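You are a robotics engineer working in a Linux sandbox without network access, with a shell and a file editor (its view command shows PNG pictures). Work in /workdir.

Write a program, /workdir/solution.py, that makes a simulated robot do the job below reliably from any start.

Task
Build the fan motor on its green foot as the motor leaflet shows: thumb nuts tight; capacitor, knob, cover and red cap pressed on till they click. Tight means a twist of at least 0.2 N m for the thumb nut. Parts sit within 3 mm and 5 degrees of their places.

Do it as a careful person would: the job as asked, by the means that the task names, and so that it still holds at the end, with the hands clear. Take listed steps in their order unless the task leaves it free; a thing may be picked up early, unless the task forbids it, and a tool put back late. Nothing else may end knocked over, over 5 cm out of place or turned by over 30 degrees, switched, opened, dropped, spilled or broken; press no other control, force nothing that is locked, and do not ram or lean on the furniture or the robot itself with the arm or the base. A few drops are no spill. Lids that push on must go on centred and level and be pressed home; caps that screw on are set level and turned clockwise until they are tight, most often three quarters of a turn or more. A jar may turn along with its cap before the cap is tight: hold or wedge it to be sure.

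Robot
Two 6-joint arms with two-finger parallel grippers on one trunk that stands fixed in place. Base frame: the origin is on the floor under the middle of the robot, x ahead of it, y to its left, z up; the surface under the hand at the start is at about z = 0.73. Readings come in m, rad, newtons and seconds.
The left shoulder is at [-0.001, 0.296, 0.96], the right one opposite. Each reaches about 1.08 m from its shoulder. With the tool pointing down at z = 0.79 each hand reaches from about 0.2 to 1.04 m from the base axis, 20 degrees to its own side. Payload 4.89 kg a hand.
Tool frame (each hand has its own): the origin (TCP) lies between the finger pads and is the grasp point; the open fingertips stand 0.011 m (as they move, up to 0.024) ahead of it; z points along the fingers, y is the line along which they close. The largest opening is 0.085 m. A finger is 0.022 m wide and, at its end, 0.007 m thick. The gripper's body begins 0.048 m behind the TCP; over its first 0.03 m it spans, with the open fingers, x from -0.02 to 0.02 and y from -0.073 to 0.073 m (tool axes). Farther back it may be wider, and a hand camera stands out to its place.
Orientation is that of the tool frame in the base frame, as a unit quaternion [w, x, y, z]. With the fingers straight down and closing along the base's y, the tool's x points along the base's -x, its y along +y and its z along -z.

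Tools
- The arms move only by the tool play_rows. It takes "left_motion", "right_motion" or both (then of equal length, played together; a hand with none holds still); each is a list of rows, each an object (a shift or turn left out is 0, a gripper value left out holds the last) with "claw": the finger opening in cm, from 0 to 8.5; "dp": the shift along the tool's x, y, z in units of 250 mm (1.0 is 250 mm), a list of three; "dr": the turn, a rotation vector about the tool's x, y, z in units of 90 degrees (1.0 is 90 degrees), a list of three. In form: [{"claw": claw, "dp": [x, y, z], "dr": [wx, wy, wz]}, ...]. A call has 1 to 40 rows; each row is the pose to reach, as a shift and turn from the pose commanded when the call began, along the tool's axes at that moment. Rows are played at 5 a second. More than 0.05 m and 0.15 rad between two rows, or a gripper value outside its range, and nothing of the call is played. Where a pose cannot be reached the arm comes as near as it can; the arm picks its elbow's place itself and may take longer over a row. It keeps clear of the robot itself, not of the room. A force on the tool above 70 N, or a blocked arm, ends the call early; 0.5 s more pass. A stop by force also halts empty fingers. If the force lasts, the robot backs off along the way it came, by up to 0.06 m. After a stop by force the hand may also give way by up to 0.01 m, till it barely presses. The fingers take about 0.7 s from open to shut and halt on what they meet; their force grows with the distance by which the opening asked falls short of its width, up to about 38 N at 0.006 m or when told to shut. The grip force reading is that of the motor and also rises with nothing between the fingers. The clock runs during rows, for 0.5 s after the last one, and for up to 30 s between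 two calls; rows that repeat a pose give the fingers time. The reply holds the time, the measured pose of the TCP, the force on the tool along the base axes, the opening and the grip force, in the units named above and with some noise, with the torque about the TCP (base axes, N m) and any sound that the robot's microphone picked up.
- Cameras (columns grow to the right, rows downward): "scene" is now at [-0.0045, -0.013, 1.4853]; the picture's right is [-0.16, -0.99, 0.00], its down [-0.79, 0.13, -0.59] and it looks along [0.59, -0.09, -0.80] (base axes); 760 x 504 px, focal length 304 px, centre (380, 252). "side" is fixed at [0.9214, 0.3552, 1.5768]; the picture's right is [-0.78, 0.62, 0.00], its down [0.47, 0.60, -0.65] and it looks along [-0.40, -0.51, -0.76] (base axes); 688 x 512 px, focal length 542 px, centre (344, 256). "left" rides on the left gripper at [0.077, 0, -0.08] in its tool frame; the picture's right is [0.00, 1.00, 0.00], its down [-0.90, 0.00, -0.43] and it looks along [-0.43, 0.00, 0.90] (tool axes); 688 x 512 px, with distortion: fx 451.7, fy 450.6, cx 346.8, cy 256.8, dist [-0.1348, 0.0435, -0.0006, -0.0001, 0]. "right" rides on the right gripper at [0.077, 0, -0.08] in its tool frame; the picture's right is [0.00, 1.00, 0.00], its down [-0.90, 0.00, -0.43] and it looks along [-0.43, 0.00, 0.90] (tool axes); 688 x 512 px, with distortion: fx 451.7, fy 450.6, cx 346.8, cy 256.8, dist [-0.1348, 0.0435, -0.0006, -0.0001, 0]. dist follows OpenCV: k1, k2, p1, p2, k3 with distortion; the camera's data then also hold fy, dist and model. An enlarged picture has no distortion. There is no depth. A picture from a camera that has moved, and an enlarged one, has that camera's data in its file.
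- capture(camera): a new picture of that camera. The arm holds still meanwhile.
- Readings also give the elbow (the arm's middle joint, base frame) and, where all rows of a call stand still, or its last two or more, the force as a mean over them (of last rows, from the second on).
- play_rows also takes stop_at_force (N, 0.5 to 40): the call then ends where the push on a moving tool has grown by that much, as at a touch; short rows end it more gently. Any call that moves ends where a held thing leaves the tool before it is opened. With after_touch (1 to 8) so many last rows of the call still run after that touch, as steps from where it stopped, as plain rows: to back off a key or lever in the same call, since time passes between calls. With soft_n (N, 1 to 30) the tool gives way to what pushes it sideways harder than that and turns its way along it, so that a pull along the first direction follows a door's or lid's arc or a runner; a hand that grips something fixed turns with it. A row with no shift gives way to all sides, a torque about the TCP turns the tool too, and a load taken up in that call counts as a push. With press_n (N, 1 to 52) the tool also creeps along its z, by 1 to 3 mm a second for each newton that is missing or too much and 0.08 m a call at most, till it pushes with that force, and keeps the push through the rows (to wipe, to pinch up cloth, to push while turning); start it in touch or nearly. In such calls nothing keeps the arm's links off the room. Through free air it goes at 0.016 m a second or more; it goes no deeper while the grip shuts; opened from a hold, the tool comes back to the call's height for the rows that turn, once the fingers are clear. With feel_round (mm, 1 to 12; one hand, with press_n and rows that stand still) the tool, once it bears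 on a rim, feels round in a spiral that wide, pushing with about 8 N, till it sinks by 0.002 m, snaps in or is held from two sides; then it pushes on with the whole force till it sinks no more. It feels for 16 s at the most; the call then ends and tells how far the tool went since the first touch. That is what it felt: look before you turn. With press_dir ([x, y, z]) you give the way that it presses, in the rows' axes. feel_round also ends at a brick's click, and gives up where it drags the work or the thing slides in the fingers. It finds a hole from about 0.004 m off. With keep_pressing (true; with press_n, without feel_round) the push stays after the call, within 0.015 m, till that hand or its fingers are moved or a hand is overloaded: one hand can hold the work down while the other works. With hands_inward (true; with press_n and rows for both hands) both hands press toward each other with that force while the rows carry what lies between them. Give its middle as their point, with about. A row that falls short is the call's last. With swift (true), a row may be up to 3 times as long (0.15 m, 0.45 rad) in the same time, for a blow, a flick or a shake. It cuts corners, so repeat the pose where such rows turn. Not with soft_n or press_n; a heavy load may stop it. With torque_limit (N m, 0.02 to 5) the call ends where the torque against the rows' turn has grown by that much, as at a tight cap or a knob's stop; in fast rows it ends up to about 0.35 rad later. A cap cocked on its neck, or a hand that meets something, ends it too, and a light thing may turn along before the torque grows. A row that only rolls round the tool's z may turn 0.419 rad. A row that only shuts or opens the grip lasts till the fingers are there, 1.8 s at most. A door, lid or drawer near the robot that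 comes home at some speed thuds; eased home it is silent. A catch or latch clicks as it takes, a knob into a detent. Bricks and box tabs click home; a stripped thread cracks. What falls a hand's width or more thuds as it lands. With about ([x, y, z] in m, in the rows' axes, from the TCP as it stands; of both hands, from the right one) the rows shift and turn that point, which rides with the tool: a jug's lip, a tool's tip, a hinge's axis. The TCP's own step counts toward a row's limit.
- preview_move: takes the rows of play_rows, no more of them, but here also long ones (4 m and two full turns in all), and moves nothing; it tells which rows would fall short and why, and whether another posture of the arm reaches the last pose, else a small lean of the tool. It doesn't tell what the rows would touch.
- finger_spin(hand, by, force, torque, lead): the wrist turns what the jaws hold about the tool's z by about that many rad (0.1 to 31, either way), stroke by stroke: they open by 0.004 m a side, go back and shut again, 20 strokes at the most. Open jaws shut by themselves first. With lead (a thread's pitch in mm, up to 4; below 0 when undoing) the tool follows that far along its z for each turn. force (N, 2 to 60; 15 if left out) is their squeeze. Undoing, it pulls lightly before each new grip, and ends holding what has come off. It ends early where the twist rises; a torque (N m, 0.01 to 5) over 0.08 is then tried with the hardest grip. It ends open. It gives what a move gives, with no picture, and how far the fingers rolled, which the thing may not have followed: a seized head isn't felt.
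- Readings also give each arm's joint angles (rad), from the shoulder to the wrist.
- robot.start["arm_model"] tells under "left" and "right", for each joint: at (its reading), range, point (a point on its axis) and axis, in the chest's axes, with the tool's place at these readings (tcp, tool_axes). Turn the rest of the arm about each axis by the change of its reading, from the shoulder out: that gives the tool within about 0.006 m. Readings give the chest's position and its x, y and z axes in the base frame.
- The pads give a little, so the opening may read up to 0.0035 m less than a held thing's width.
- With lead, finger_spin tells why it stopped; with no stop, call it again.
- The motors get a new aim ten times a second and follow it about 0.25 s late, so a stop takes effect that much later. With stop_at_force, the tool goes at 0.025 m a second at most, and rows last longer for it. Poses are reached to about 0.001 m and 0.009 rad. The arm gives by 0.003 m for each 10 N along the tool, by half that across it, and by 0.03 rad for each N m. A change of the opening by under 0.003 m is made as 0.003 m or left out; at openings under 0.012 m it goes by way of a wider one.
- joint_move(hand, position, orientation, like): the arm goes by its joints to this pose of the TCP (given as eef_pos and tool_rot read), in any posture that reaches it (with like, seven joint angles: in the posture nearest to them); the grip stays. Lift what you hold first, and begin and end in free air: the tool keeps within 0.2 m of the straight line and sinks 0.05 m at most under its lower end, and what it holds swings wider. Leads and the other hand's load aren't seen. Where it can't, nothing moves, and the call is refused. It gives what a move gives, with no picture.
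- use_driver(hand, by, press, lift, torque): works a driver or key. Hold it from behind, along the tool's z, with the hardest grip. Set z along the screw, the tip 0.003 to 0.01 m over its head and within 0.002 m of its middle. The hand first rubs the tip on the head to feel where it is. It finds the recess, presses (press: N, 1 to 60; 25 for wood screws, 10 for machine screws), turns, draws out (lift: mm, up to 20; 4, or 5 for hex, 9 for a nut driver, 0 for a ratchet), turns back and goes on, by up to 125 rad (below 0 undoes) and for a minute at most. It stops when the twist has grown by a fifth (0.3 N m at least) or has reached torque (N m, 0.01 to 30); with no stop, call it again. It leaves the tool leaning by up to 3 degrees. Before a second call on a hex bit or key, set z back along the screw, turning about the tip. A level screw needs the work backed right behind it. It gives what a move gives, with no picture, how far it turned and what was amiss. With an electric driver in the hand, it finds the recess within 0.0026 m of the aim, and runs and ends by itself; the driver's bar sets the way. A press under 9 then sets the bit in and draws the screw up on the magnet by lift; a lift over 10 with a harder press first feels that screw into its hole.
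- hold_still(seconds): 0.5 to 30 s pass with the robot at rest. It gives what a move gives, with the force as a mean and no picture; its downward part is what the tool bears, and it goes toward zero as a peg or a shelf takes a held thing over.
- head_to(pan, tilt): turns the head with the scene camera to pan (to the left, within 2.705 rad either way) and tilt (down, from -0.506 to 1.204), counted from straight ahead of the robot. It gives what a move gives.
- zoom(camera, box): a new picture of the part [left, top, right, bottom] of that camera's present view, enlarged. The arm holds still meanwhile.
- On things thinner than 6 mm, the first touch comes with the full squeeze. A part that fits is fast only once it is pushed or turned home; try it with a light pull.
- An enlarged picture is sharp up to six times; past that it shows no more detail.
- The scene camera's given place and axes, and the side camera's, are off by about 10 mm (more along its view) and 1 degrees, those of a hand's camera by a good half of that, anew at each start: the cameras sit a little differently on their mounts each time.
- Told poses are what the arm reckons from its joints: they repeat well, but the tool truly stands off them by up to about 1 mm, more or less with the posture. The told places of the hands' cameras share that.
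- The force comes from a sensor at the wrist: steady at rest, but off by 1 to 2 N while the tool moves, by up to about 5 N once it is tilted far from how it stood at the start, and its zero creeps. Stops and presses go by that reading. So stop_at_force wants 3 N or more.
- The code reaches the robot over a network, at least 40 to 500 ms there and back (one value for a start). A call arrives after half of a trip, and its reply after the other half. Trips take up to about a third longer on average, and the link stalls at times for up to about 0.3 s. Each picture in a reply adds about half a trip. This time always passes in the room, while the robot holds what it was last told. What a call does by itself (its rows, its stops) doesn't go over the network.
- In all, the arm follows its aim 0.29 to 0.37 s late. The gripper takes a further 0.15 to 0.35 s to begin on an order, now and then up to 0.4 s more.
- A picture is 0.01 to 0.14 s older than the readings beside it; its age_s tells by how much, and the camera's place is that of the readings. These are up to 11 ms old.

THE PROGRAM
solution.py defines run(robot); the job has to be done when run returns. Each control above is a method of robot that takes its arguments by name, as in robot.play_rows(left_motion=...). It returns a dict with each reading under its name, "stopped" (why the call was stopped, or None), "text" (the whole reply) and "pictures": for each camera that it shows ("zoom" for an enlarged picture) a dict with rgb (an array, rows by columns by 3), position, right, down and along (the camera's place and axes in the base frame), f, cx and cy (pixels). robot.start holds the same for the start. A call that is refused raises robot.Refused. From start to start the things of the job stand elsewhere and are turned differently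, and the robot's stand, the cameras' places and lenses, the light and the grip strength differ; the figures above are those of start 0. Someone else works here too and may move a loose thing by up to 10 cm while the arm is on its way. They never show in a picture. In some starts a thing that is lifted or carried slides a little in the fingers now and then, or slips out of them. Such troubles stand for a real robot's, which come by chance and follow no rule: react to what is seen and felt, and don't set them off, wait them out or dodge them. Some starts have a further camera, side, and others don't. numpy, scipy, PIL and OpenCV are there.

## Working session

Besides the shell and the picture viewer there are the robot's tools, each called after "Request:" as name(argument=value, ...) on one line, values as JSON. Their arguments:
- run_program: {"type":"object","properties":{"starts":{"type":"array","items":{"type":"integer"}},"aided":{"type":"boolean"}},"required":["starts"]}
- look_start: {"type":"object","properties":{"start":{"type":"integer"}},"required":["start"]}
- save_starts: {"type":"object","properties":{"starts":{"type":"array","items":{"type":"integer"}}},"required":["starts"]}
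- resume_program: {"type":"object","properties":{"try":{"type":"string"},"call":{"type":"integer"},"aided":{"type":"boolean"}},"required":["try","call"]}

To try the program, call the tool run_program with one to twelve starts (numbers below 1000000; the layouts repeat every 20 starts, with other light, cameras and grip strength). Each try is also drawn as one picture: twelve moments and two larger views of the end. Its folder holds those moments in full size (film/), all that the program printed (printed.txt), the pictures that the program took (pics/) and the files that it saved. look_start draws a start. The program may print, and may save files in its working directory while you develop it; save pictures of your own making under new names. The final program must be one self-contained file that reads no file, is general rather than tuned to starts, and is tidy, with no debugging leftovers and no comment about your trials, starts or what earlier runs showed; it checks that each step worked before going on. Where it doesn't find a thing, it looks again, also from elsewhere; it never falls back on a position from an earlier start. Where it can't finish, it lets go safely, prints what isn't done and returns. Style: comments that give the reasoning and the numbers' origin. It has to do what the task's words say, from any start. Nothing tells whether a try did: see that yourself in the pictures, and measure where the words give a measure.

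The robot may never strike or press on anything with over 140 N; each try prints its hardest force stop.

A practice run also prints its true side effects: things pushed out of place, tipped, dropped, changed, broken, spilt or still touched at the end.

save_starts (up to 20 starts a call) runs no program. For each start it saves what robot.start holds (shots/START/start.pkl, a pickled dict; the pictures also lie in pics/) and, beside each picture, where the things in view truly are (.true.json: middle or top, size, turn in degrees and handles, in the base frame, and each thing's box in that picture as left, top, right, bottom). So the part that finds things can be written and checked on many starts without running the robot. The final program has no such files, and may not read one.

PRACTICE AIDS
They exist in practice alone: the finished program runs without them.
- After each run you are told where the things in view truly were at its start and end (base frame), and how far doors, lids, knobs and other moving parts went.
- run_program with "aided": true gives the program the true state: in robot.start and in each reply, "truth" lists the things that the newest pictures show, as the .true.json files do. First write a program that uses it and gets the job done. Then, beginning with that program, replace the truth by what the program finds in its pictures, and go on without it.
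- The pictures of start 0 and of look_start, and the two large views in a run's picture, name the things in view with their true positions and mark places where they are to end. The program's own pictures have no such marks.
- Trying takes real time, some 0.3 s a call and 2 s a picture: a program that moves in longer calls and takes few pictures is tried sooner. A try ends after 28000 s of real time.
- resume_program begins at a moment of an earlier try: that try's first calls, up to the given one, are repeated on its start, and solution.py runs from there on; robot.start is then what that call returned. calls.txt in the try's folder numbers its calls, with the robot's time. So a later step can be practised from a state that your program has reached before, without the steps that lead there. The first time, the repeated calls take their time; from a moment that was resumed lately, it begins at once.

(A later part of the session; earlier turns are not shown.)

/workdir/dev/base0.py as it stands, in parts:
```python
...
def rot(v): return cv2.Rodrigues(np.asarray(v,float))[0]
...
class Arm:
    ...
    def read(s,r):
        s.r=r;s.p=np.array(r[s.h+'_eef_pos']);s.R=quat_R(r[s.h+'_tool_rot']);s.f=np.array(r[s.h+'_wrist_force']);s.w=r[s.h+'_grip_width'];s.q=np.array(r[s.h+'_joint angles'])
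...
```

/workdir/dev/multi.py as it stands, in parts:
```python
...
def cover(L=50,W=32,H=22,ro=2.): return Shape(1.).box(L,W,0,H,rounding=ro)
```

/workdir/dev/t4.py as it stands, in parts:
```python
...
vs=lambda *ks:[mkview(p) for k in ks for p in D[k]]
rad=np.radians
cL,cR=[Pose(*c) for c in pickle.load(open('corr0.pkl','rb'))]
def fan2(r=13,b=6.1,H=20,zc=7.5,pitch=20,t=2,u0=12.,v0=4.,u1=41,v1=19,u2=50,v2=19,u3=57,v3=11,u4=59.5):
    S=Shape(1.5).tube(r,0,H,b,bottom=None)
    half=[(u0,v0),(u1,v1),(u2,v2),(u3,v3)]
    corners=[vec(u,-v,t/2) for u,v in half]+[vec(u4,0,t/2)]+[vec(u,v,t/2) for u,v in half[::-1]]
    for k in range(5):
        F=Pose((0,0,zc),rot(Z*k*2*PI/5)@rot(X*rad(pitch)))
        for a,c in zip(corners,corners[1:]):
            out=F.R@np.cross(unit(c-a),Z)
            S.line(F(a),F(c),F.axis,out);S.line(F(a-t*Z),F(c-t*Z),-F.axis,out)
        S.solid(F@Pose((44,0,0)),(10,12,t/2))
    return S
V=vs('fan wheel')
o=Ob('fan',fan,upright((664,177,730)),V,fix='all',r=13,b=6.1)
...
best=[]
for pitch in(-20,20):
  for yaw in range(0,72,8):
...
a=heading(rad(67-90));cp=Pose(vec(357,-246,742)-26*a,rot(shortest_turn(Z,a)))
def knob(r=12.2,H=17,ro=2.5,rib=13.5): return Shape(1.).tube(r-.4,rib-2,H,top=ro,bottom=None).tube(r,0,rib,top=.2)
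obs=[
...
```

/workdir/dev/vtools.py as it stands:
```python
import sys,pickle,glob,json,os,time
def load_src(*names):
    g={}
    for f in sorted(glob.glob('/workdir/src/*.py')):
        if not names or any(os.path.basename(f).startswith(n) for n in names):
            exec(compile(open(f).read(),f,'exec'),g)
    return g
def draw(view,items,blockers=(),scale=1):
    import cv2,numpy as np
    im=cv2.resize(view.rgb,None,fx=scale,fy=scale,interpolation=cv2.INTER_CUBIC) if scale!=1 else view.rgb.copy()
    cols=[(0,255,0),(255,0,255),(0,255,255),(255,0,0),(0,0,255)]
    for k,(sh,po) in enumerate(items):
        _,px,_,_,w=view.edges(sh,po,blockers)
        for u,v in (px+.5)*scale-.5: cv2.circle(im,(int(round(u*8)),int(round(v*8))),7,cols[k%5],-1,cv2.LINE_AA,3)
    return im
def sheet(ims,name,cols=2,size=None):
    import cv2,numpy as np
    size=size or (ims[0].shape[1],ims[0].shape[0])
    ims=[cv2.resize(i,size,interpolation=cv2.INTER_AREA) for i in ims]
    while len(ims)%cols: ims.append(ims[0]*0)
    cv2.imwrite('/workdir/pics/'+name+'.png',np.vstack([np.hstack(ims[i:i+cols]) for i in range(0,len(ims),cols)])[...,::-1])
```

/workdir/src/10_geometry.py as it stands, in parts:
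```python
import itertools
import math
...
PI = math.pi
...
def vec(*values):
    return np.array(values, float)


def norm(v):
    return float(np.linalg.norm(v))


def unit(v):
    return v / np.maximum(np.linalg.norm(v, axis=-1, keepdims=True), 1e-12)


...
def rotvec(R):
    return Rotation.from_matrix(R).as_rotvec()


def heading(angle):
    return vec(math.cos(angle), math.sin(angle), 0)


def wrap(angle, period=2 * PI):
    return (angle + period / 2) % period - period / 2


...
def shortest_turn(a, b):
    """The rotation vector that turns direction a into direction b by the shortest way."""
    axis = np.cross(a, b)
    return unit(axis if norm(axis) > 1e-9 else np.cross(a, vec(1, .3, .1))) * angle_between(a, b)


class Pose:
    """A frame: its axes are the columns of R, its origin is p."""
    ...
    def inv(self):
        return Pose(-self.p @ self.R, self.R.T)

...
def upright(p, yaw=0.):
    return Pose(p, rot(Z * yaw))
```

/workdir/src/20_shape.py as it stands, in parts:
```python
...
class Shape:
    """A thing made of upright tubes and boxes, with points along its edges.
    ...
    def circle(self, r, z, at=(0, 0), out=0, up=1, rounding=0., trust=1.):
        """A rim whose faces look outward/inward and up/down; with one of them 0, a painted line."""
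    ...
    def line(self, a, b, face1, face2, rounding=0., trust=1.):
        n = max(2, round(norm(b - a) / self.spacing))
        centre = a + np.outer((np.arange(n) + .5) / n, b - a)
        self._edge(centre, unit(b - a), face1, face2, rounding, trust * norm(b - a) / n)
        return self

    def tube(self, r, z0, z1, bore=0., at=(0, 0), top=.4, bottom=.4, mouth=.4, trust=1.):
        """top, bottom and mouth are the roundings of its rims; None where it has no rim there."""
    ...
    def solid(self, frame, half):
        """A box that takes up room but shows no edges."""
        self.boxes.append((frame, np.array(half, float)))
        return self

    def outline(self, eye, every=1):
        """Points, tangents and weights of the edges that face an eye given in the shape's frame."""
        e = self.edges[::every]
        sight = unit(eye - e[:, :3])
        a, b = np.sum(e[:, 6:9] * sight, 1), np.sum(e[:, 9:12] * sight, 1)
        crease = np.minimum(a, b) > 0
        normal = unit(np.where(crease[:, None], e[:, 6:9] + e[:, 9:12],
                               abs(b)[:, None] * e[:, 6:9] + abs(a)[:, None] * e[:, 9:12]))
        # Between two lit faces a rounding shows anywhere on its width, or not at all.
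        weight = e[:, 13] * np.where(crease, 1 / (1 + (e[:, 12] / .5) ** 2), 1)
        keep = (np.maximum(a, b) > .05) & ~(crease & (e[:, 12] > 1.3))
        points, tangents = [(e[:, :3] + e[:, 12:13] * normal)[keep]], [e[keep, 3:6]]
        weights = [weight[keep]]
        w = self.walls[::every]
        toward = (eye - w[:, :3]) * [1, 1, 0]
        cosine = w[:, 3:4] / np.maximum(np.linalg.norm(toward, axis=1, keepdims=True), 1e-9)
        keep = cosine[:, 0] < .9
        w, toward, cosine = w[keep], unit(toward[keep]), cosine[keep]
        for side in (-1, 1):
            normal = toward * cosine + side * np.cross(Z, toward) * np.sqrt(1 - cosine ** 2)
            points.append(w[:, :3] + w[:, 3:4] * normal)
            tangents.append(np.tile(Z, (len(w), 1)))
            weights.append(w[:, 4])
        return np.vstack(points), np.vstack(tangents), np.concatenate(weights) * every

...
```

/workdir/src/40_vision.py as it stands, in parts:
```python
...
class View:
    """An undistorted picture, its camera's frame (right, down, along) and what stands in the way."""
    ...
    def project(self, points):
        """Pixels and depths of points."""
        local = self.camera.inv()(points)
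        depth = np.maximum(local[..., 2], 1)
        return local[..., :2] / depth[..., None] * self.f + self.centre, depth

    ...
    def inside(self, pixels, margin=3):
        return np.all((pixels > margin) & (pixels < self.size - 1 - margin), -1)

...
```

View /workdir/pics/t.png

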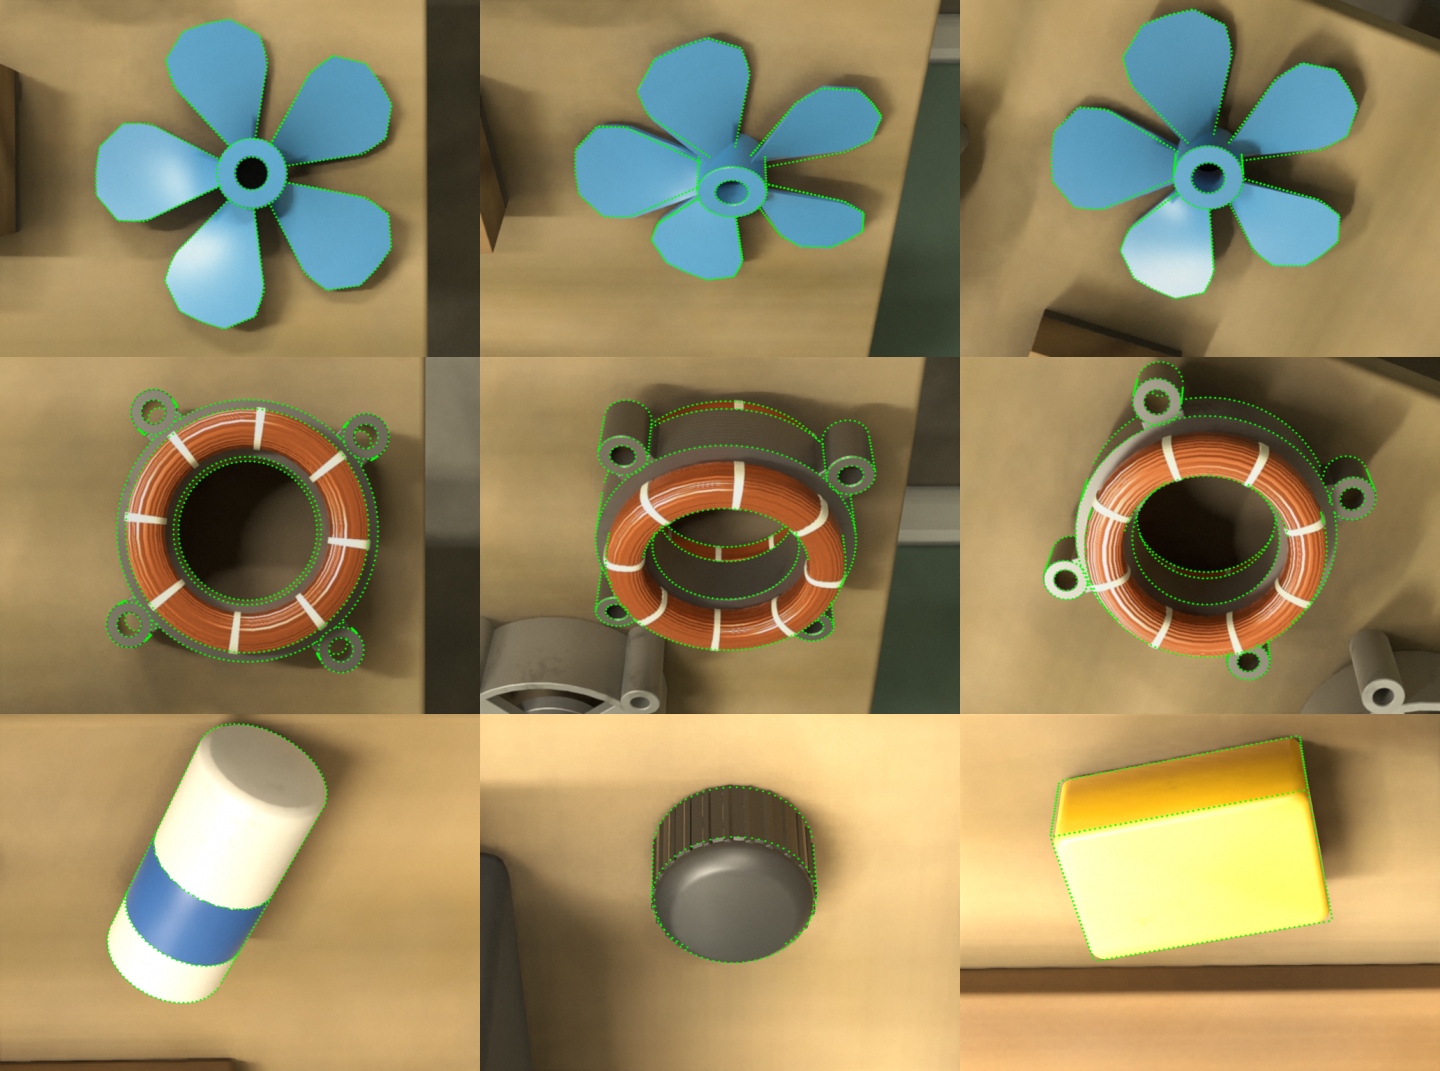

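```bash
cd /workdir/dev; python - <<'EOF'
s=open('t4.py').read()
s=s.replace("cL,cR=[Pose(*c) for c in pickle.load(open('corr0.pkl','rb'))]","cL=Pose((2.5,2.1,-2.1),rot(rad([.04,-.88,.14])));cR=Pose((3.4,4.4,-2.1),rot(rad([-.1,.35,.54])))")
a=s.index('def fan2');b=s.index("V=vs('fan wheel')")
s=s[:a]+'''def fan2(r=13,b=6.1,H=20,zc=10,u0=12.,v0=4.9,h0=4,u1=40,v1=18.7,h1=6,u2=50.5,v2=18.7,h2=5,u3=59.4,v3=9.3,h3=2,u4=60,pitch=1):
    S=Shape(1.5).tube(r,0,H,b,bottom=None)
    half=[(u0,v0,h0),(u1,v1,h1),(u2,v2,h2),(u3,v3,h3)]
    corners=[vec(u,-v,zc-h) for u,v,h in half]+[vec(u4,0,zc)]+[vec(u,v,zc+h) for u,v,h in half[::-1]]
    for k in range(5):
        F=upright((0,0,0),k*2*PI/5)
        for a,c in zip(corners,corners[1:]):
            S.line(F(a),F(c),Z,Z)
    return S
'''+s[b:]
s=s.replace("for pitch in(-20,20)","for pitch in(20,)")
s=s.replace("def knob(","""def cover(L=50,W=32,H=20.5,ro=2.,top=.7):
    S=Shape(1.)
    for a,b in itertools.product((-1,1),repeat=2): S.line(vec(a*(L/2-ro),b*(W/2-ro),0),vec(a*(L/2-ro),b*(W/2-ro),H-1),a*X,b*Y,ro)
    for s in(-1,1):
        for z,up,r in((H-top,1,top),(.2,-1,.2)):
            S.line(vec(-L/2+2.5,s*(W/2-r),z),vec(L/2-2.5,s*(W/2-r),z),s*Y,up*Z,r).line(vec(s*(L/2-r),-W/2+2.5,z),vec(s*(L/2-r),W/2-2.5,z),s*X,up*Z,r)
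    return S
def knob(""")
open('t4.py','w').write(s)
EOF
python t4.py; python - <<'EOF'
import sys; sys.path.insert(0,'/workdir/dev')
from vtools import *
D=pickle.load(open('/workdir/dev/geo0.pkl','rb'))
sheet([p['rgb'] for k in ('shaft cap','nut','rotor') for p in D[k][:3]],'t2',3,(480,357))
EOF
```

```text
fan sup 0.78 [664.72 180.37 730.  ] yaw -0.0 off 0.34 r=13.00, b=6.10, H=20.00
corr [ 2.5  2.1 -2.1] [ 0.04 -0.88  0.14]
[(np.float64(0.8772523523857927), 20, np.float64(52.7550076176238)), (np.float64(0.8772585598259187), 20, np.float64(52.75495286116393)), (np.float64(0.8773046701614543), 20, np.float64(52.75520850575472))]
fan sup 0.84 [664.8  180.39 730.  ] yaw 52.8 off 0.41 r=13.05, b=6.09, H=20.00, zc=10.31, u0=11.93, v0=4.99, h0=5.26, u1=39.97, v1=18.71, h1=5.79, u2=50.80, v2=18.81, h2=4.61, u3=59.68, v3=9.31, h3=2.01, u4=60.42, pitch=20.00
corr [ 2.5  2.1 -2.1] [ 0.04 -0.88  0.14]
stator sup 0.67 [425.76 189.5  730.  ] yaw -96.6 off 0.30 R=40.64, ri=22.83, z0=11.53, z1=29.59, e=46.96, er=7.10, eb=3.67, co=36.67, ci=25.36, H=41.30, ro=3.12
corr [ 2.5  2.1 -2.1] [ 0.04 -0.88  0.14]
cap sup 0.92 [ 724.57 -425.44  730.  ] yaw -0.0 off 0.29 r=11.05, H=11.90, ro=2.41
capac sup 0.91 [ 333.12 -235.62  742.06] yaw 0.1 off 0.30 r=12.57, H=52.34, a=24.20, b=40.02, ro=1.97
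knob sup 0.72 [ 591.66 -500.51  730.  ] yaw 0.0 off 0.23 r=12.20, H=14.94, ro=1.71, rib=13.06
cover sup 0.95 [ 384.98 -382.21  730.  ] yaw 102.0 off 0.30 L=50.69, W=32.59, H=21.19, ro=2.88, top=1.08
corr [ 3.4  4.4 -2.1] [-0.1   0.35  0.54]
```

View /workdir/pics/t2.png

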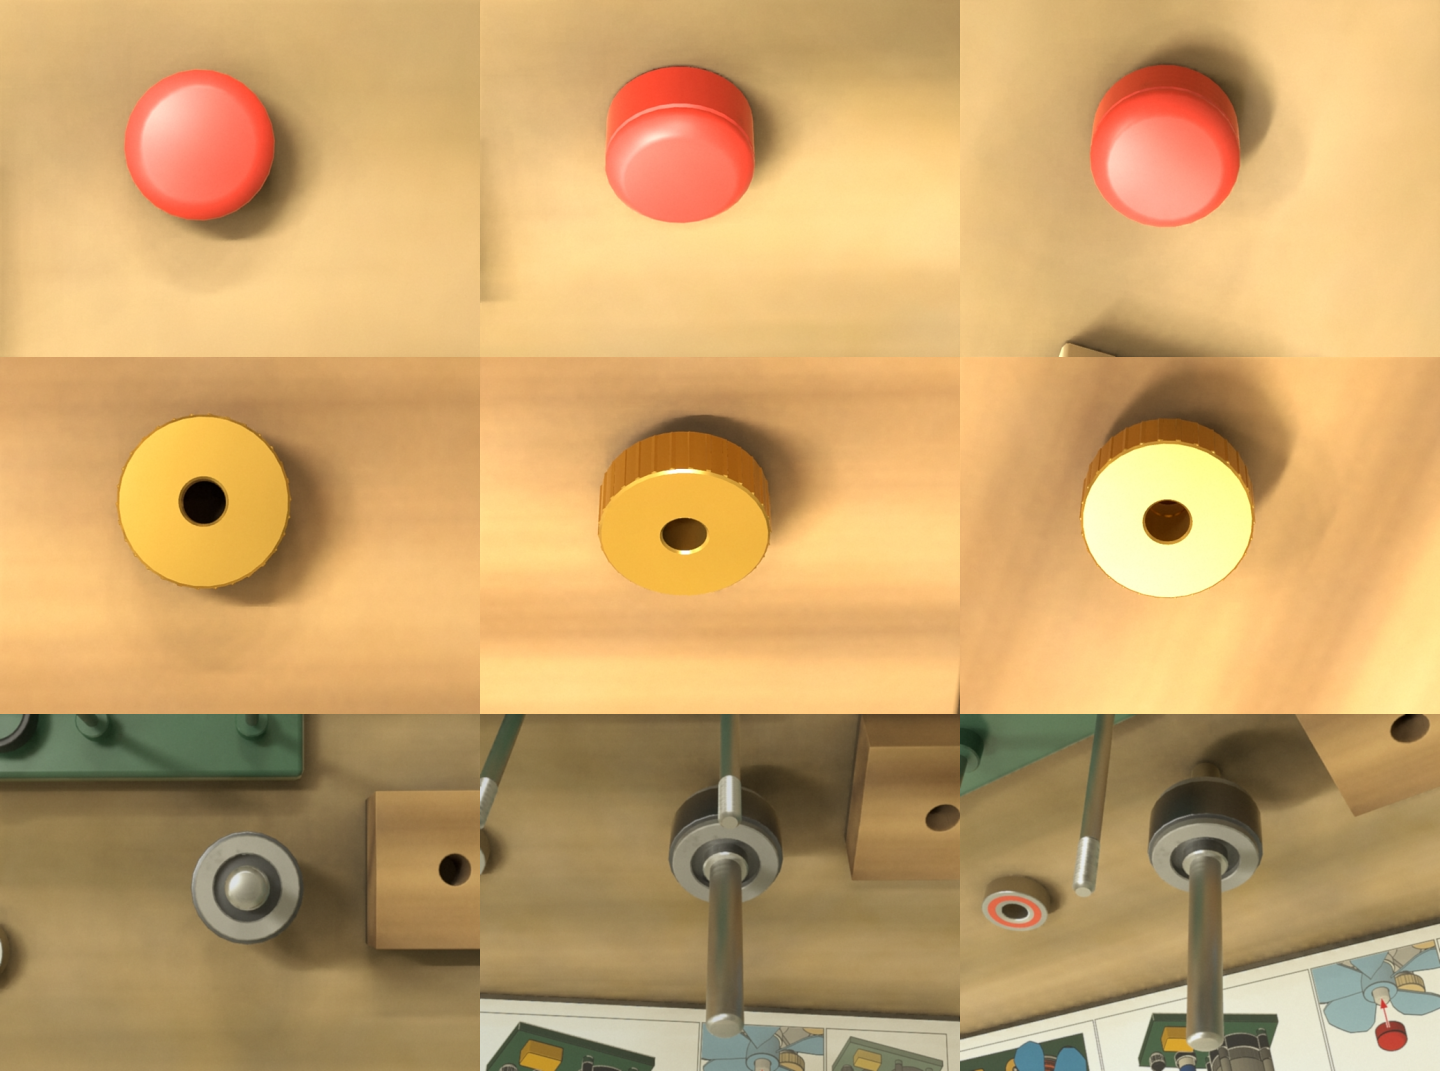

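```bash
cd /workdir
python - <<'EOF'
s=open('/workdir/src/20_shape.py').read()
s=s.replace("""    def outline(self""","""    def skin(self, spacing=2.5):
        \"\"\"Points all over the surface.\"\"\"
        def spread(a, b):
            return np.linspace(a, b, math.ceil((b - a) / spacing) + 1)

        points = []
        for x, y, bore, r, z0, z1 in self.tubes:
            rings = [(radius, z) for radius in spread(bore, r) for z in (z0, z1)]
            rings += [(radius, z) for radius in {bore or r, r} for z in spread(z0, z1)[1:-1]]
            for radius, z in rings:
                a = spread(0, 2 * PI * radius) / max(radius, 1e-9)
                points.append(np.column_stack([x + radius * np.cos(a), y + radius * np.sin(a), z + 0 * a]))
        for frame, half in self.boxes:
            grid = np.stack(np.meshgrid(*(spread(-h, h) for h in half)), -1).reshape(-1, 3)
            points.append(frame(grid[np.any(abs(grid) > half - 1e-6, 1)]))
        return np.vstack(points)

    def distance(self, points):
        \"\"\"How far the nearest of the points is from the shape; below 0 if one is inside.\"\"\"
        outside = [abs((points - frame.p) @ frame.R) - half for frame, half in self.boxes]
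        for x, y, bore, r, z0, z1 in self.tubes:
            radius = np.hypot(points[:, 0] - x, points[:, 1] - y)
            outside.append(np.column_stack([np.maximum(radius - r, bore - radius) if bore else radius - r,
                                            abs(points[:, 2] - (z0 + z1) / 2) - (z1 - z0) / 2]))
        return min(np.min(np.linalg.norm(np.maximum(d, 0), axis=1) + np.minimum(d.max(1), 0), initial=1e3)
                   for d in outside)

    def outline(self""")
open('/workdir/src/20_shape.py','w').write(s)
EOF
cat > src/30_parts.py <<'EOF'
# ---------------------------------------------------------------------------------------------
# The kit, as measured in close pictures. Each part's frame has its origin under the part's axis
# and z up as it is built in. The foot's origin is under the motor's axis, with -y toward the knob.
# ---------------------------------------------------------------------------------------------

TABLE = 730.
DIAGONALS = [heading(PI / 4 + k * PI / 2)[:2] for k in range(4)]
STUDS = [46.95 * d for d in DIAGONALS]
RING, SPINDLE, FRAME = (27.9, -74.3), (27.95, -122.55), (-26.6, -98.4)
PLATE, STUD_TOP = 15.4, 113.1


def foot_shape():
    shape = Shape(2.).box(108, 198, 0, PLATE, (0, -44.6), rounding=1.)
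    for at in STUDS:
        shape.tube(6.83, PLATE, 24.45, at=at, bottom=0)
        shape.tube(2.8, 24.45, STUD_TOP, at=at, top=1.2, bottom=None)
    shape.tube(16.46, PLATE, 27.6, 12.9, RING, bottom=0, mouth=.8)
    shape.tube(8.83, PLATE, 20.9, at=SPINDLE, bottom=0).tube(2.9, 20.9, 33.4, at=SPINDLE, top=1., bottom=0)
    for side in (-1, 1):
        shape.box(2.67, 37.6, PLATE, 21.8, FRAME + vec(side * 11.1, 0), along=(1,))
        shape.box(24.9, 2.67, PLATE, 21.8, FRAME + vec(0, side * 20.1))
    return shape


def shield_shape(height, spokes):
    """The ring, ears and spokes that both end shields have."""
    shape = Shape().tube(42, 0, height, 38.6)
    for k, d in enumerate(DIAGONALS):
        shape.tube(7.2, 0, height, 3.55, 46.85 * d)
        shape.box(19, 10, *spokes, 29.5 * d, PI / 4 + k * PI / 2, along=(0,))
    return shape


def stator_shape():
    shape = Shape().tube(40.6, 11.5, 29.6, 22.8)
    shape.tube(36.7, 27, 41.3, 25.3, top=3.5, mouth=3.5, bottom=None, trust=.5)
    shape.tube(36.7, 0, 14, 25.3, top=None, mouth=3.5, bottom=3.5, trust=.5)
    for at in STUDS:
        shape.tube(7.1, 11.5, 29.6, 3.65, at)
    return shape


def rotor_shape():
    shape = Shape().tube(5.9, 50.6, 125, top=1.5, bottom=None).tube(5.9, 0, 28, top=None, bottom=1.)
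    shape.tube(21.76, 28, 44.8).tube(20, 44.8, 48.3, 13, bottom=None).tube(20, 24.5, 28, 13, top=None)
    return shape.tube(8.6, 44.8, 50.6, bottom=None).tube(8.6, 20, 28, top=None, trust=.3)


def bearing_shape():
    shape = Shape(1.).tube(15.94, 0, 10, 6.47)
    for r in (13.06, 9.34):
        shape.circle(r, 10).circle(r, 0, up=-1)
    return shape


def terminal_shape():
    shape = Shape(1.).box(36.2, 18.1, 0, 15.5, rounding=.6)
    for at in itertools.product((-12, 0, 12), (-4.5, 4.5)):
        shape.circle(2.67, 15.8, at)
    return shape


def cover_shape():
    shape = Shape(1.).solid(Pose((0, 0, 10.6)), (24.7, 15.7, 10.2))
    for a, b in itertools.product((-1, 1), repeat=2):
        shape.line(vec(22.45 * a, 13.4 * b, 0), vec(22.45 * a, 13.4 * b, 20), a * X, b * Y, 2.9)
        z, r = (20.1, 1.1) if b > 0 else (.2, .2)
        shape.line(vec(-23, a * (16.3 - r), z), vec(23, a * (16.3 - r), z), a * Y, b * Z, r)
        shape.line(vec(a * (25.35 - r), -14, z), vec(a * (25.35 - r), 14, z), a * X, b * Z, r)
    return shape


def fan_shape():
    shape = Shape().tube(13, 0, 20, 6.1, trust=2.)
    # Half of a twisted blade's outline: out from the axis, across, and up from its middle.
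    half = vec((12, 5, 5.3), (40, 18.7, 5.8), (50.8, 18.8, 4.6), (59.7, 9.3, 2))
    corners = np.vstack([half * [1, -1, -1], [60.4, 0, 0], half[::-1]])
    for k in range(5):
        blade = upright((0, 0, 10.3), k * 2 * PI / 5)
        for a, b in zip(blade(corners), blade(corners[1:])):
            shape.line(a, b, Z, Z, trust=.5).line(a, b, -Z, -Z, trust=.5)
        for out, length, width, pitch in ((17, 4, 7, .65), (27, 6, 10, .42), (44, 11, 14, .27)):
            shape.solid(blade @ Pose((out, 0, 0), rot(X * pitch)), (length, width, .3))
    return shape


class Kind:
    """A kind of part and how it can be held.

    period: the turn about its axis after which it is the same again, 0 if it is round.
    width, band: the width that the fingers shut on, and between which heights it has it.
    tips: heights on the part for the fingertips, the best first.
    across: the fingers shut only along its y and the like, not from any side.
    room: the gap between each open finger and the part.
    """

    def __init__(self, name, shape, width, band, tips, period=0., across=False, room=5.):
        self.name, self.shape, self.width, self.band, self.tips = name, shape, width, band, tips
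        self.period, self.across, self.room = period, across, room
        self.skin = shape.skin()
        self.height = self.skin[:, 2].max()
        self.middle = vec(0, 0, self.height / 2)
        self.radius = np.linalg.norm(self.skin - self.middle, axis=1).max()


FOOT = foot_shape()
FOOT_SKIN = FOOT.skin()
# The shields are as wide as the open hand, so they are taken by their hubs.
BLACK = Kind('black end shield', shield_shape(24, (0, 5)).tube(20.45, 5, 10, 16.5, mouth=.8, bottom=None)
             .tube(20.45, 0, 5, 7, top=.2), 40.9, (0, 10), (3,), PI / 2, True, 1.6)
SILVER = Kind('silver end shield', shield_shape(32, (29, 32)).tube(20.56, 21, 32, 7, mouth=None)
              .tube(12.9, 32, 42, 6.9, bottom=None), 25.8, (32, 42), (33.5,), PI / 2)
STATOR = Kind('stator', stator_shape(), 81.2, (11.5, 29.6), (15, 20), PI / 2, True, 1.9)
ROTOR = Kind('rotor', rotor_shape(), 11.8, (70, 125), (92, 100), room=9.)
BEARING = Kind('bearing', bearing_shape(), 31.9, (0, 10), (2.5, 5.5))
SLEEVE = Kind('sleeve', Shape(1.).tube(9.8, 0, 10.5, 6.55), 19.6, (0, 10.5), (3, 5.5))
NUT = Kind('thumb nut', Shape(1.).tube(12.26, 4.2, 14, 3.52).tube(7, 0, 4.2, 3.52, top=None, trust=.3),
           24.5, (4.2, 14), (6,))
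KNOB = Kind('knob', Shape(1.).tube(12.2, 0, 13.1, top=.2).tube(11.8, 11, 15, top=1.8, bottom=None),
            24.4, (0, 13), (3, 6))
CAPACITOR = Kind('capacitor', Shape(1.).tube(12.55, 0, 52.2, top=2., bottom=2.)
                 .circle(12.55, 24.2, out=1, up=0).circle(12.55, 40, out=1, up=0), 25.1, (22, 50), (28, 36))
TERMINAL = Kind('terminal block', terminal_shape(), 18.1, (0, 15.5), (8,), PI, True)
COVER = Kind('cover', cover_shape(), 32.6, (0, 20), (8, 13), PI, True)
COLLAR = Kind('collar', Shape(1.).tube(15.1, 0, 7.6, 6.37), 30.2, (0, 7.6), (2,))
FAN = Kind('fan', fan_shape(), 26, (15.6, 20), (16,), 2 * PI / 5)
CAP = Kind('red cap', Shape(1.).tube(11.05, 0, 12, top=2.4), 22.1, (0, 9.6), (2.5,))


class Step:
    """One part to build in: its seat in the foot's frame, and how far above that it first meets it."""

    def __init__(self, kind, z, entry, at=(0, 0), yaw=0., finish=None):
        self.kind, self.seat, self.entry, self.finish = kind, upright((*at, z), yaw), entry - z, finish


SHAFT_TOP = 146.
# The leaflet's order. Each height is the sum of the parts underneath.
STEPS = [
    Step(BLACK, 24.45, STUD_TOP),
    Step(BEARING, 29.45, 34.45),
    Step(STATOR, 36.95, STUD_TOP - 11.5),
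    Step(ROTOR, 21., 46.),
    Step(SLEEVE, 71.6, SHAFT_TOP),
    Step(BEARING, 82.1, SHAFT_TOP),
    Step(SILVER, 66.55, SHAFT_TOP - 31),
    *(Step(NUT, 98.55, STUD_TOP, STUDS[k], finish='screw') for k in (0, 2, 1, 3)),
    Step(KNOB, 20.9, 33.4, SPINDLE, finish='click'),
    Step(CAPACITOR, PLATE, 27.6, RING, finish='click'),
    Step(TERMINAL, PLATE, 21.8, FRAME, PI / 2),
    Step(COVER, PLATE, 31., FRAME, PI / 2, finish='click'),
    Step(COLLAR, 108.55, SHAFT_TOP),
    Step(FAN, 116.15, SHAFT_TOP, yaw=-PI / 2),
    Step(CAP, 136.15, SHAFT_TOP, finish='click'),
]


EOF
cat > src/50_arm.py <<'EOF'
# ---------------------------------------------------------------------------------------------
# The hands and arms
# ---------------------------------------------------------------------------------------------

DOWN = np.diag([-1., 1, -1])
CAMERA = Pose((77, 0, -80), np.column_stack([Y, vec(-.9026, 0, -.4305), vec(-.4305, 0, .9026)]))


def fingertip(opening):
    """How far the tips are ahead of the TCP: the fingers swing on links of 57.15 mm."""
    return math.sqrt(57.15 ** 2 - (opening / 2 - 5.4) ** 2) - 32.45


@functools.lru_cache(None)
def hand_shape(opening):
    """The gripper, its camera and the wrist in the tool's frame, at an opening in whole mm."""
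    shape, tip, pad = Shape(), fingertip(opening), opening / 2
    for side in (-1, 1):
        shape.solid(Pose((0, side * (pad + 3.4), tip - 19)), (11, 3.4, 19))
        shape.solid(Pose((0, side * (pad + 10), tip - 24)), (11, 3.4, 18.6))
        # The joints of the linkage: two on the finger, the knuckle, and one on the body.
        inner, outer = vec(0, pad + 7.8, tip - 44.7), vec(0, pad + 25.7, tip - 51.2)
        knuckle = vec(0, 62 - .1 * (85 - opening) * (1 - opening / 42), -87 + .3 * (85 - opening))
        for a, b, wide in ((inner, outer, 14), (outer, knuckle, 14), (inner, vec(0, 12.7, -76.6), 19.5)):
            a, b = a * [1, side, 1], b * [1, side, 1]
            shape.solid(Pose((a + b) / 2, rot(shortest_turn(Z, unit(a - b)))), (wide, 6, norm(a - b) / 2 + 4))
    shape.solid(Pose((0, 0, -55)), (20, 22, 7)).solid(Pose((0, 0, -77)), (20, 50, 15))
    shape.solid(Pose((-45, 0, -90)), (12, 18, 22)).solid(Pose((62, 0, -106)), (25, 10, 12))
    shape.solid(CAMERA @ Pose((0, 0, -17)), (22, 17, 16))
    return shape.tube(39, -190, -84, top=None, bottom=None).tube(55, -320, -190, top=None, bottom=None)


@functools.lru_cache(None)
def hand_skin(opening):
    return hand_shape(opening).skin(20)


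def lean_and_yaw(R):
    """Splits a tool's orientation into a lean from straight down and a turn about the vertical."""
    lean = shortest_turn(Z, -R[:, 2])
    return lean, Pose(R=R @ DOWN).yaw


class Arm:
    """One arm with its gripper and camera. aim is the commanded pose, pose the measured one."""

    def __init__(self, robot, side):
        self.robot, self.side, self.sign = robot, side, 1 if side == 'left' else -1
        self.base = vec(60, 420 * self.sign, 960)
        self.read(robot.start)
        self.aim = self.pose
        self.mount = Pose()

    def read(self, reply):
        w, x, y, z = reply[self.side + '_tool_rot']
        self.pose = Pose(1000 * vec(*reply[self.side + '_eef_pos']), Rotation.from_quat([x, y, z, w]).as_matrix())
        self.force = vec(*reply[self.side + '_wrist_force'])
        self.torque = vec(*reply[self.side + '_torque'])
        self.opening = 1000 * reply[self.side + '_grip_width']
        self.stopped, self.text = reply.get('stopped'), reply.get('text', '')

    def twist(self, pose):
        """How far the last joint is from the middle of its range, which it can't pass beyond 3.05 rad."""
        out = pose.p - 250 * pose.axis - self.base
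        # The wrist stands 110 to 130 mm beside the plane of the arm.
        return wrap(lean_and_yaw(pose.R)[1] - math.atan2(out[1], out[0]) - self.sign * 120 / norm(out[:2]))

    def path(self, start, goal, stride=45., swing=.13):
        """Poses along a straight line, turning the way that keeps the last joint in its range."""
        (lean0, yaw0), (lean1, yaw1) = lean_and_yaw(start.R), lean_and_yaw(goal.R)
        turn = self.twist(goal) - self.twist(start)
        turn += wrap(yaw1 - yaw0 - turn)
        n = max(1, math.ceil(max(norm(goal.p - start.p) / stride, math.hypot(norm(lean1 - lean0), turn) / swing)))
        return [Pose(start.p + t * (goal.p - start.p), rot(lean0 + t * (lean1 - lean0)) @ rot(Z * (yaw0 + t * turn)) @ DOWN)
                for t in np.arange(1, n + 1) / n]

    def route(self, goals, **pace):
        return [pose for a, b in zip([self.aim, *goals], goals) for pose in self.path(a, b, **pace)]

    def rows(self, poses):
        steps = [self.aim.inv() @ pose for pose in poses]
        return [{'dp': (step.p / 250).tolist(), 'dr': (rotvec(step.R) / (PI / 2)).tolist()} for step in steps]

    def reaches(self, goals):
        rows = self.rows(self.route(goals, stride=400., swing=1.))
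        return 'fall short' not in self.robot.preview_move(**{self.side + '_motion': rows})['text']

    def play(self, poses, opening=None, **options):
        """Plays the poses, in as many calls as they need; False if it was stopped or fell short."""
        while poses:
            # A row's turn counts from the call's start, so a call stays under half a turn.
            part = list(itertools.takewhile(lambda pose: norm(rotvec(self.aim.R.T @ pose.R)) < 2.9, poses[:40]))
            poses, rows = poses[len(part):], self.rows(part)
            if opening is not None:
                rows = [{**row, 'claw': float(np.clip(opening, 0, 85)) / 10} for row in rows]
            self.read(self.robot.play_rows(**{self.side + '_motion': rows}, **options))
            if 'out of reach' in self.text or 'press_n' in options or 'soft_n' in options:
                self.aim = self.pose
                return not self.stopped and 'out of reach' not in self.text
            if self.stopped:
                way = [self.aim, *part]
                self.aim = min((pose for a, b in zip(way, part) for pose in self.path(a, b, .2, .003)),
                               key=lambda pose: norm(pose.p - self.pose.p) + 30 * norm(pose.R - self.pose.R))
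                return False
            self.aim = part[-1]
        return True

    def move(self, *goals, opening=None, rest=1, stride=45., swing=.13, **options):
        poses = self.route(goals, stride=stride, swing=swing)
        return self.play(poses + poses[-1:] * rest, opening, **options)

    def toward(self, goal):
        """The aim that makes the measured pose come to goal, if its error stays as it is."""
        return Pose(self.aim.p + goal.p - self.pose.p, goal.R @ self.pose.R.T @ self.aim.R)

    def grip(self, opening):
        self.play([self.aim] * 2, opening)

    def camera(self):
        return self.pose @ CAMERA @ self.mount

    def look(self, at=None, radius=None):
        """A picture; enlarged to a ball about a point, if one is given."""
        size = vec(688, 512)
        low, high = 0 * size, size
        if at is not None:
            local = self.camera().inv()(at)
            depth = max(local[2], 30)
            slope = local[:2] / depth
            half = np.clip(452 * radius / depth / size[1], 1 / 12, .5) * size
            # The box is given in the raw picture, which has barrel distortion.
            middle = np.clip(size / 2 + 452 * slope * (1 - .12 * min(slope @ slope, 1)), half, size - half)
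            low, high = middle - half, middle + half
        box = [int(v) for v in (*low, *high)]
        shot = self.robot.zoom(camera=self.side, box=box)['pictures']['zoom']
        u, _, vt = np.linalg.svd(np.column_stack([shot['right'], shot['down'], shot['along']]))
        told = Pose(1000 * np.asarray(shot['position']), u @ vt)
        view = View(shot['rgb'], told @ self.mount, shot['f'], (shot['cx'] - .5, shot['cy'] - .5),
                    [(hand_shape(round(min(self.opening, 85))), self.pose)])
        view.told = told
        return view


EOF
sed -i 's/^import itertools/import functools\nimport itertools/' src/10_geometry.py
printf '\n\n' >> src/40_vision.py; tail -c 200 src/10_geometry.py | od -c | tail -3; tail -c 50 src/20_shape.py | od -c | tail -3
cat > dev/t5.py <<'EOF'
from vtools import *
globals().update(load_src('10','20','30','40','50'))
from scipy.spatial.transform import Rotation
D=pickle.load(open('geo1.pkl','rb'))
ims=[]
def told(p):
    R=np.column_stack([p['right'],p['down'],p['along']]);u,_,vt=np.linalg.svd(R)
    return Pose(p['position']*1000,u@vt)
for p in [D['hand'][i] for i in (0,1,3,4)]:
    v=View(p['rgb'],told(p),p['f'],(p['cx']-.5,p['cy']-.5))
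    T=Pose(p['op']*1000,p['oR']);sh=hand_shape(round(min(p['ow']*1000,85)))
    im=np.clip(p['rgb']*1.8,0,255).astype(np.uint8)
    for fr,h in sh.boxes:
        C=np.array(list(itertools.product((-1,1),repeat=3)))
        px=v.project(T(fr(C*h)))[0]
        for i in range(8):
            for j in range(i):
                if abs(C[i]-C[j]).sum()==2: cv2.line(im,tuple(px[i].round().astype(int)),tuple(px[j].round().astype(int)),(0,255,0),1)
    ims.append(im)
    m=Pose(p['p']*1000,p['R']).inv()@told(p);print(m.p,rotvec(CAMERA.R.T@m.R))
sheet(ims,'t',2)
for k in (BLACK,STATOR,FAN,ROTOR,NUT): print(k.name,len(k.skin),k.radius,len(k.shape.edges))
print(len(FOOT_SKIN),len(hand_skin(30)))
EOF
cd dev; python t5.py
```

```text
0000260   n       P   o   s   e   (   p   ,       r   o   t   (   Z    
0000300   *       y   a   w   )   )  \n
0000310
0000040                   r   e   t   u   r   n       h   i   d   d   e
0000060   n  \n
0000062
[ 77.28277718  -0.48502795 -79.23128864] [-0.00010702  0.00195579 -0.00055738]
[ 77.28277718  -0.48502795 -79.23128864] [-0.00010702  0.00195579 -0.00055738]
[ 77.28277718  -0.48502795 -79.23128864] [-0.0001069   0.00190579 -0.00055738]
[ 77.28277718  -0.48502795 -79.23128864] [-0.00010685  0.00185579 -0.00060693]
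black end shield 5328 55.360872413992986 1613
stator 12703 54.79587615204986 1412
fan 2751 56.77670316978198 1020
rotor 3829 62.777862340159366 580
thumb nut 455 14.117634362739391 264
13450 692
```

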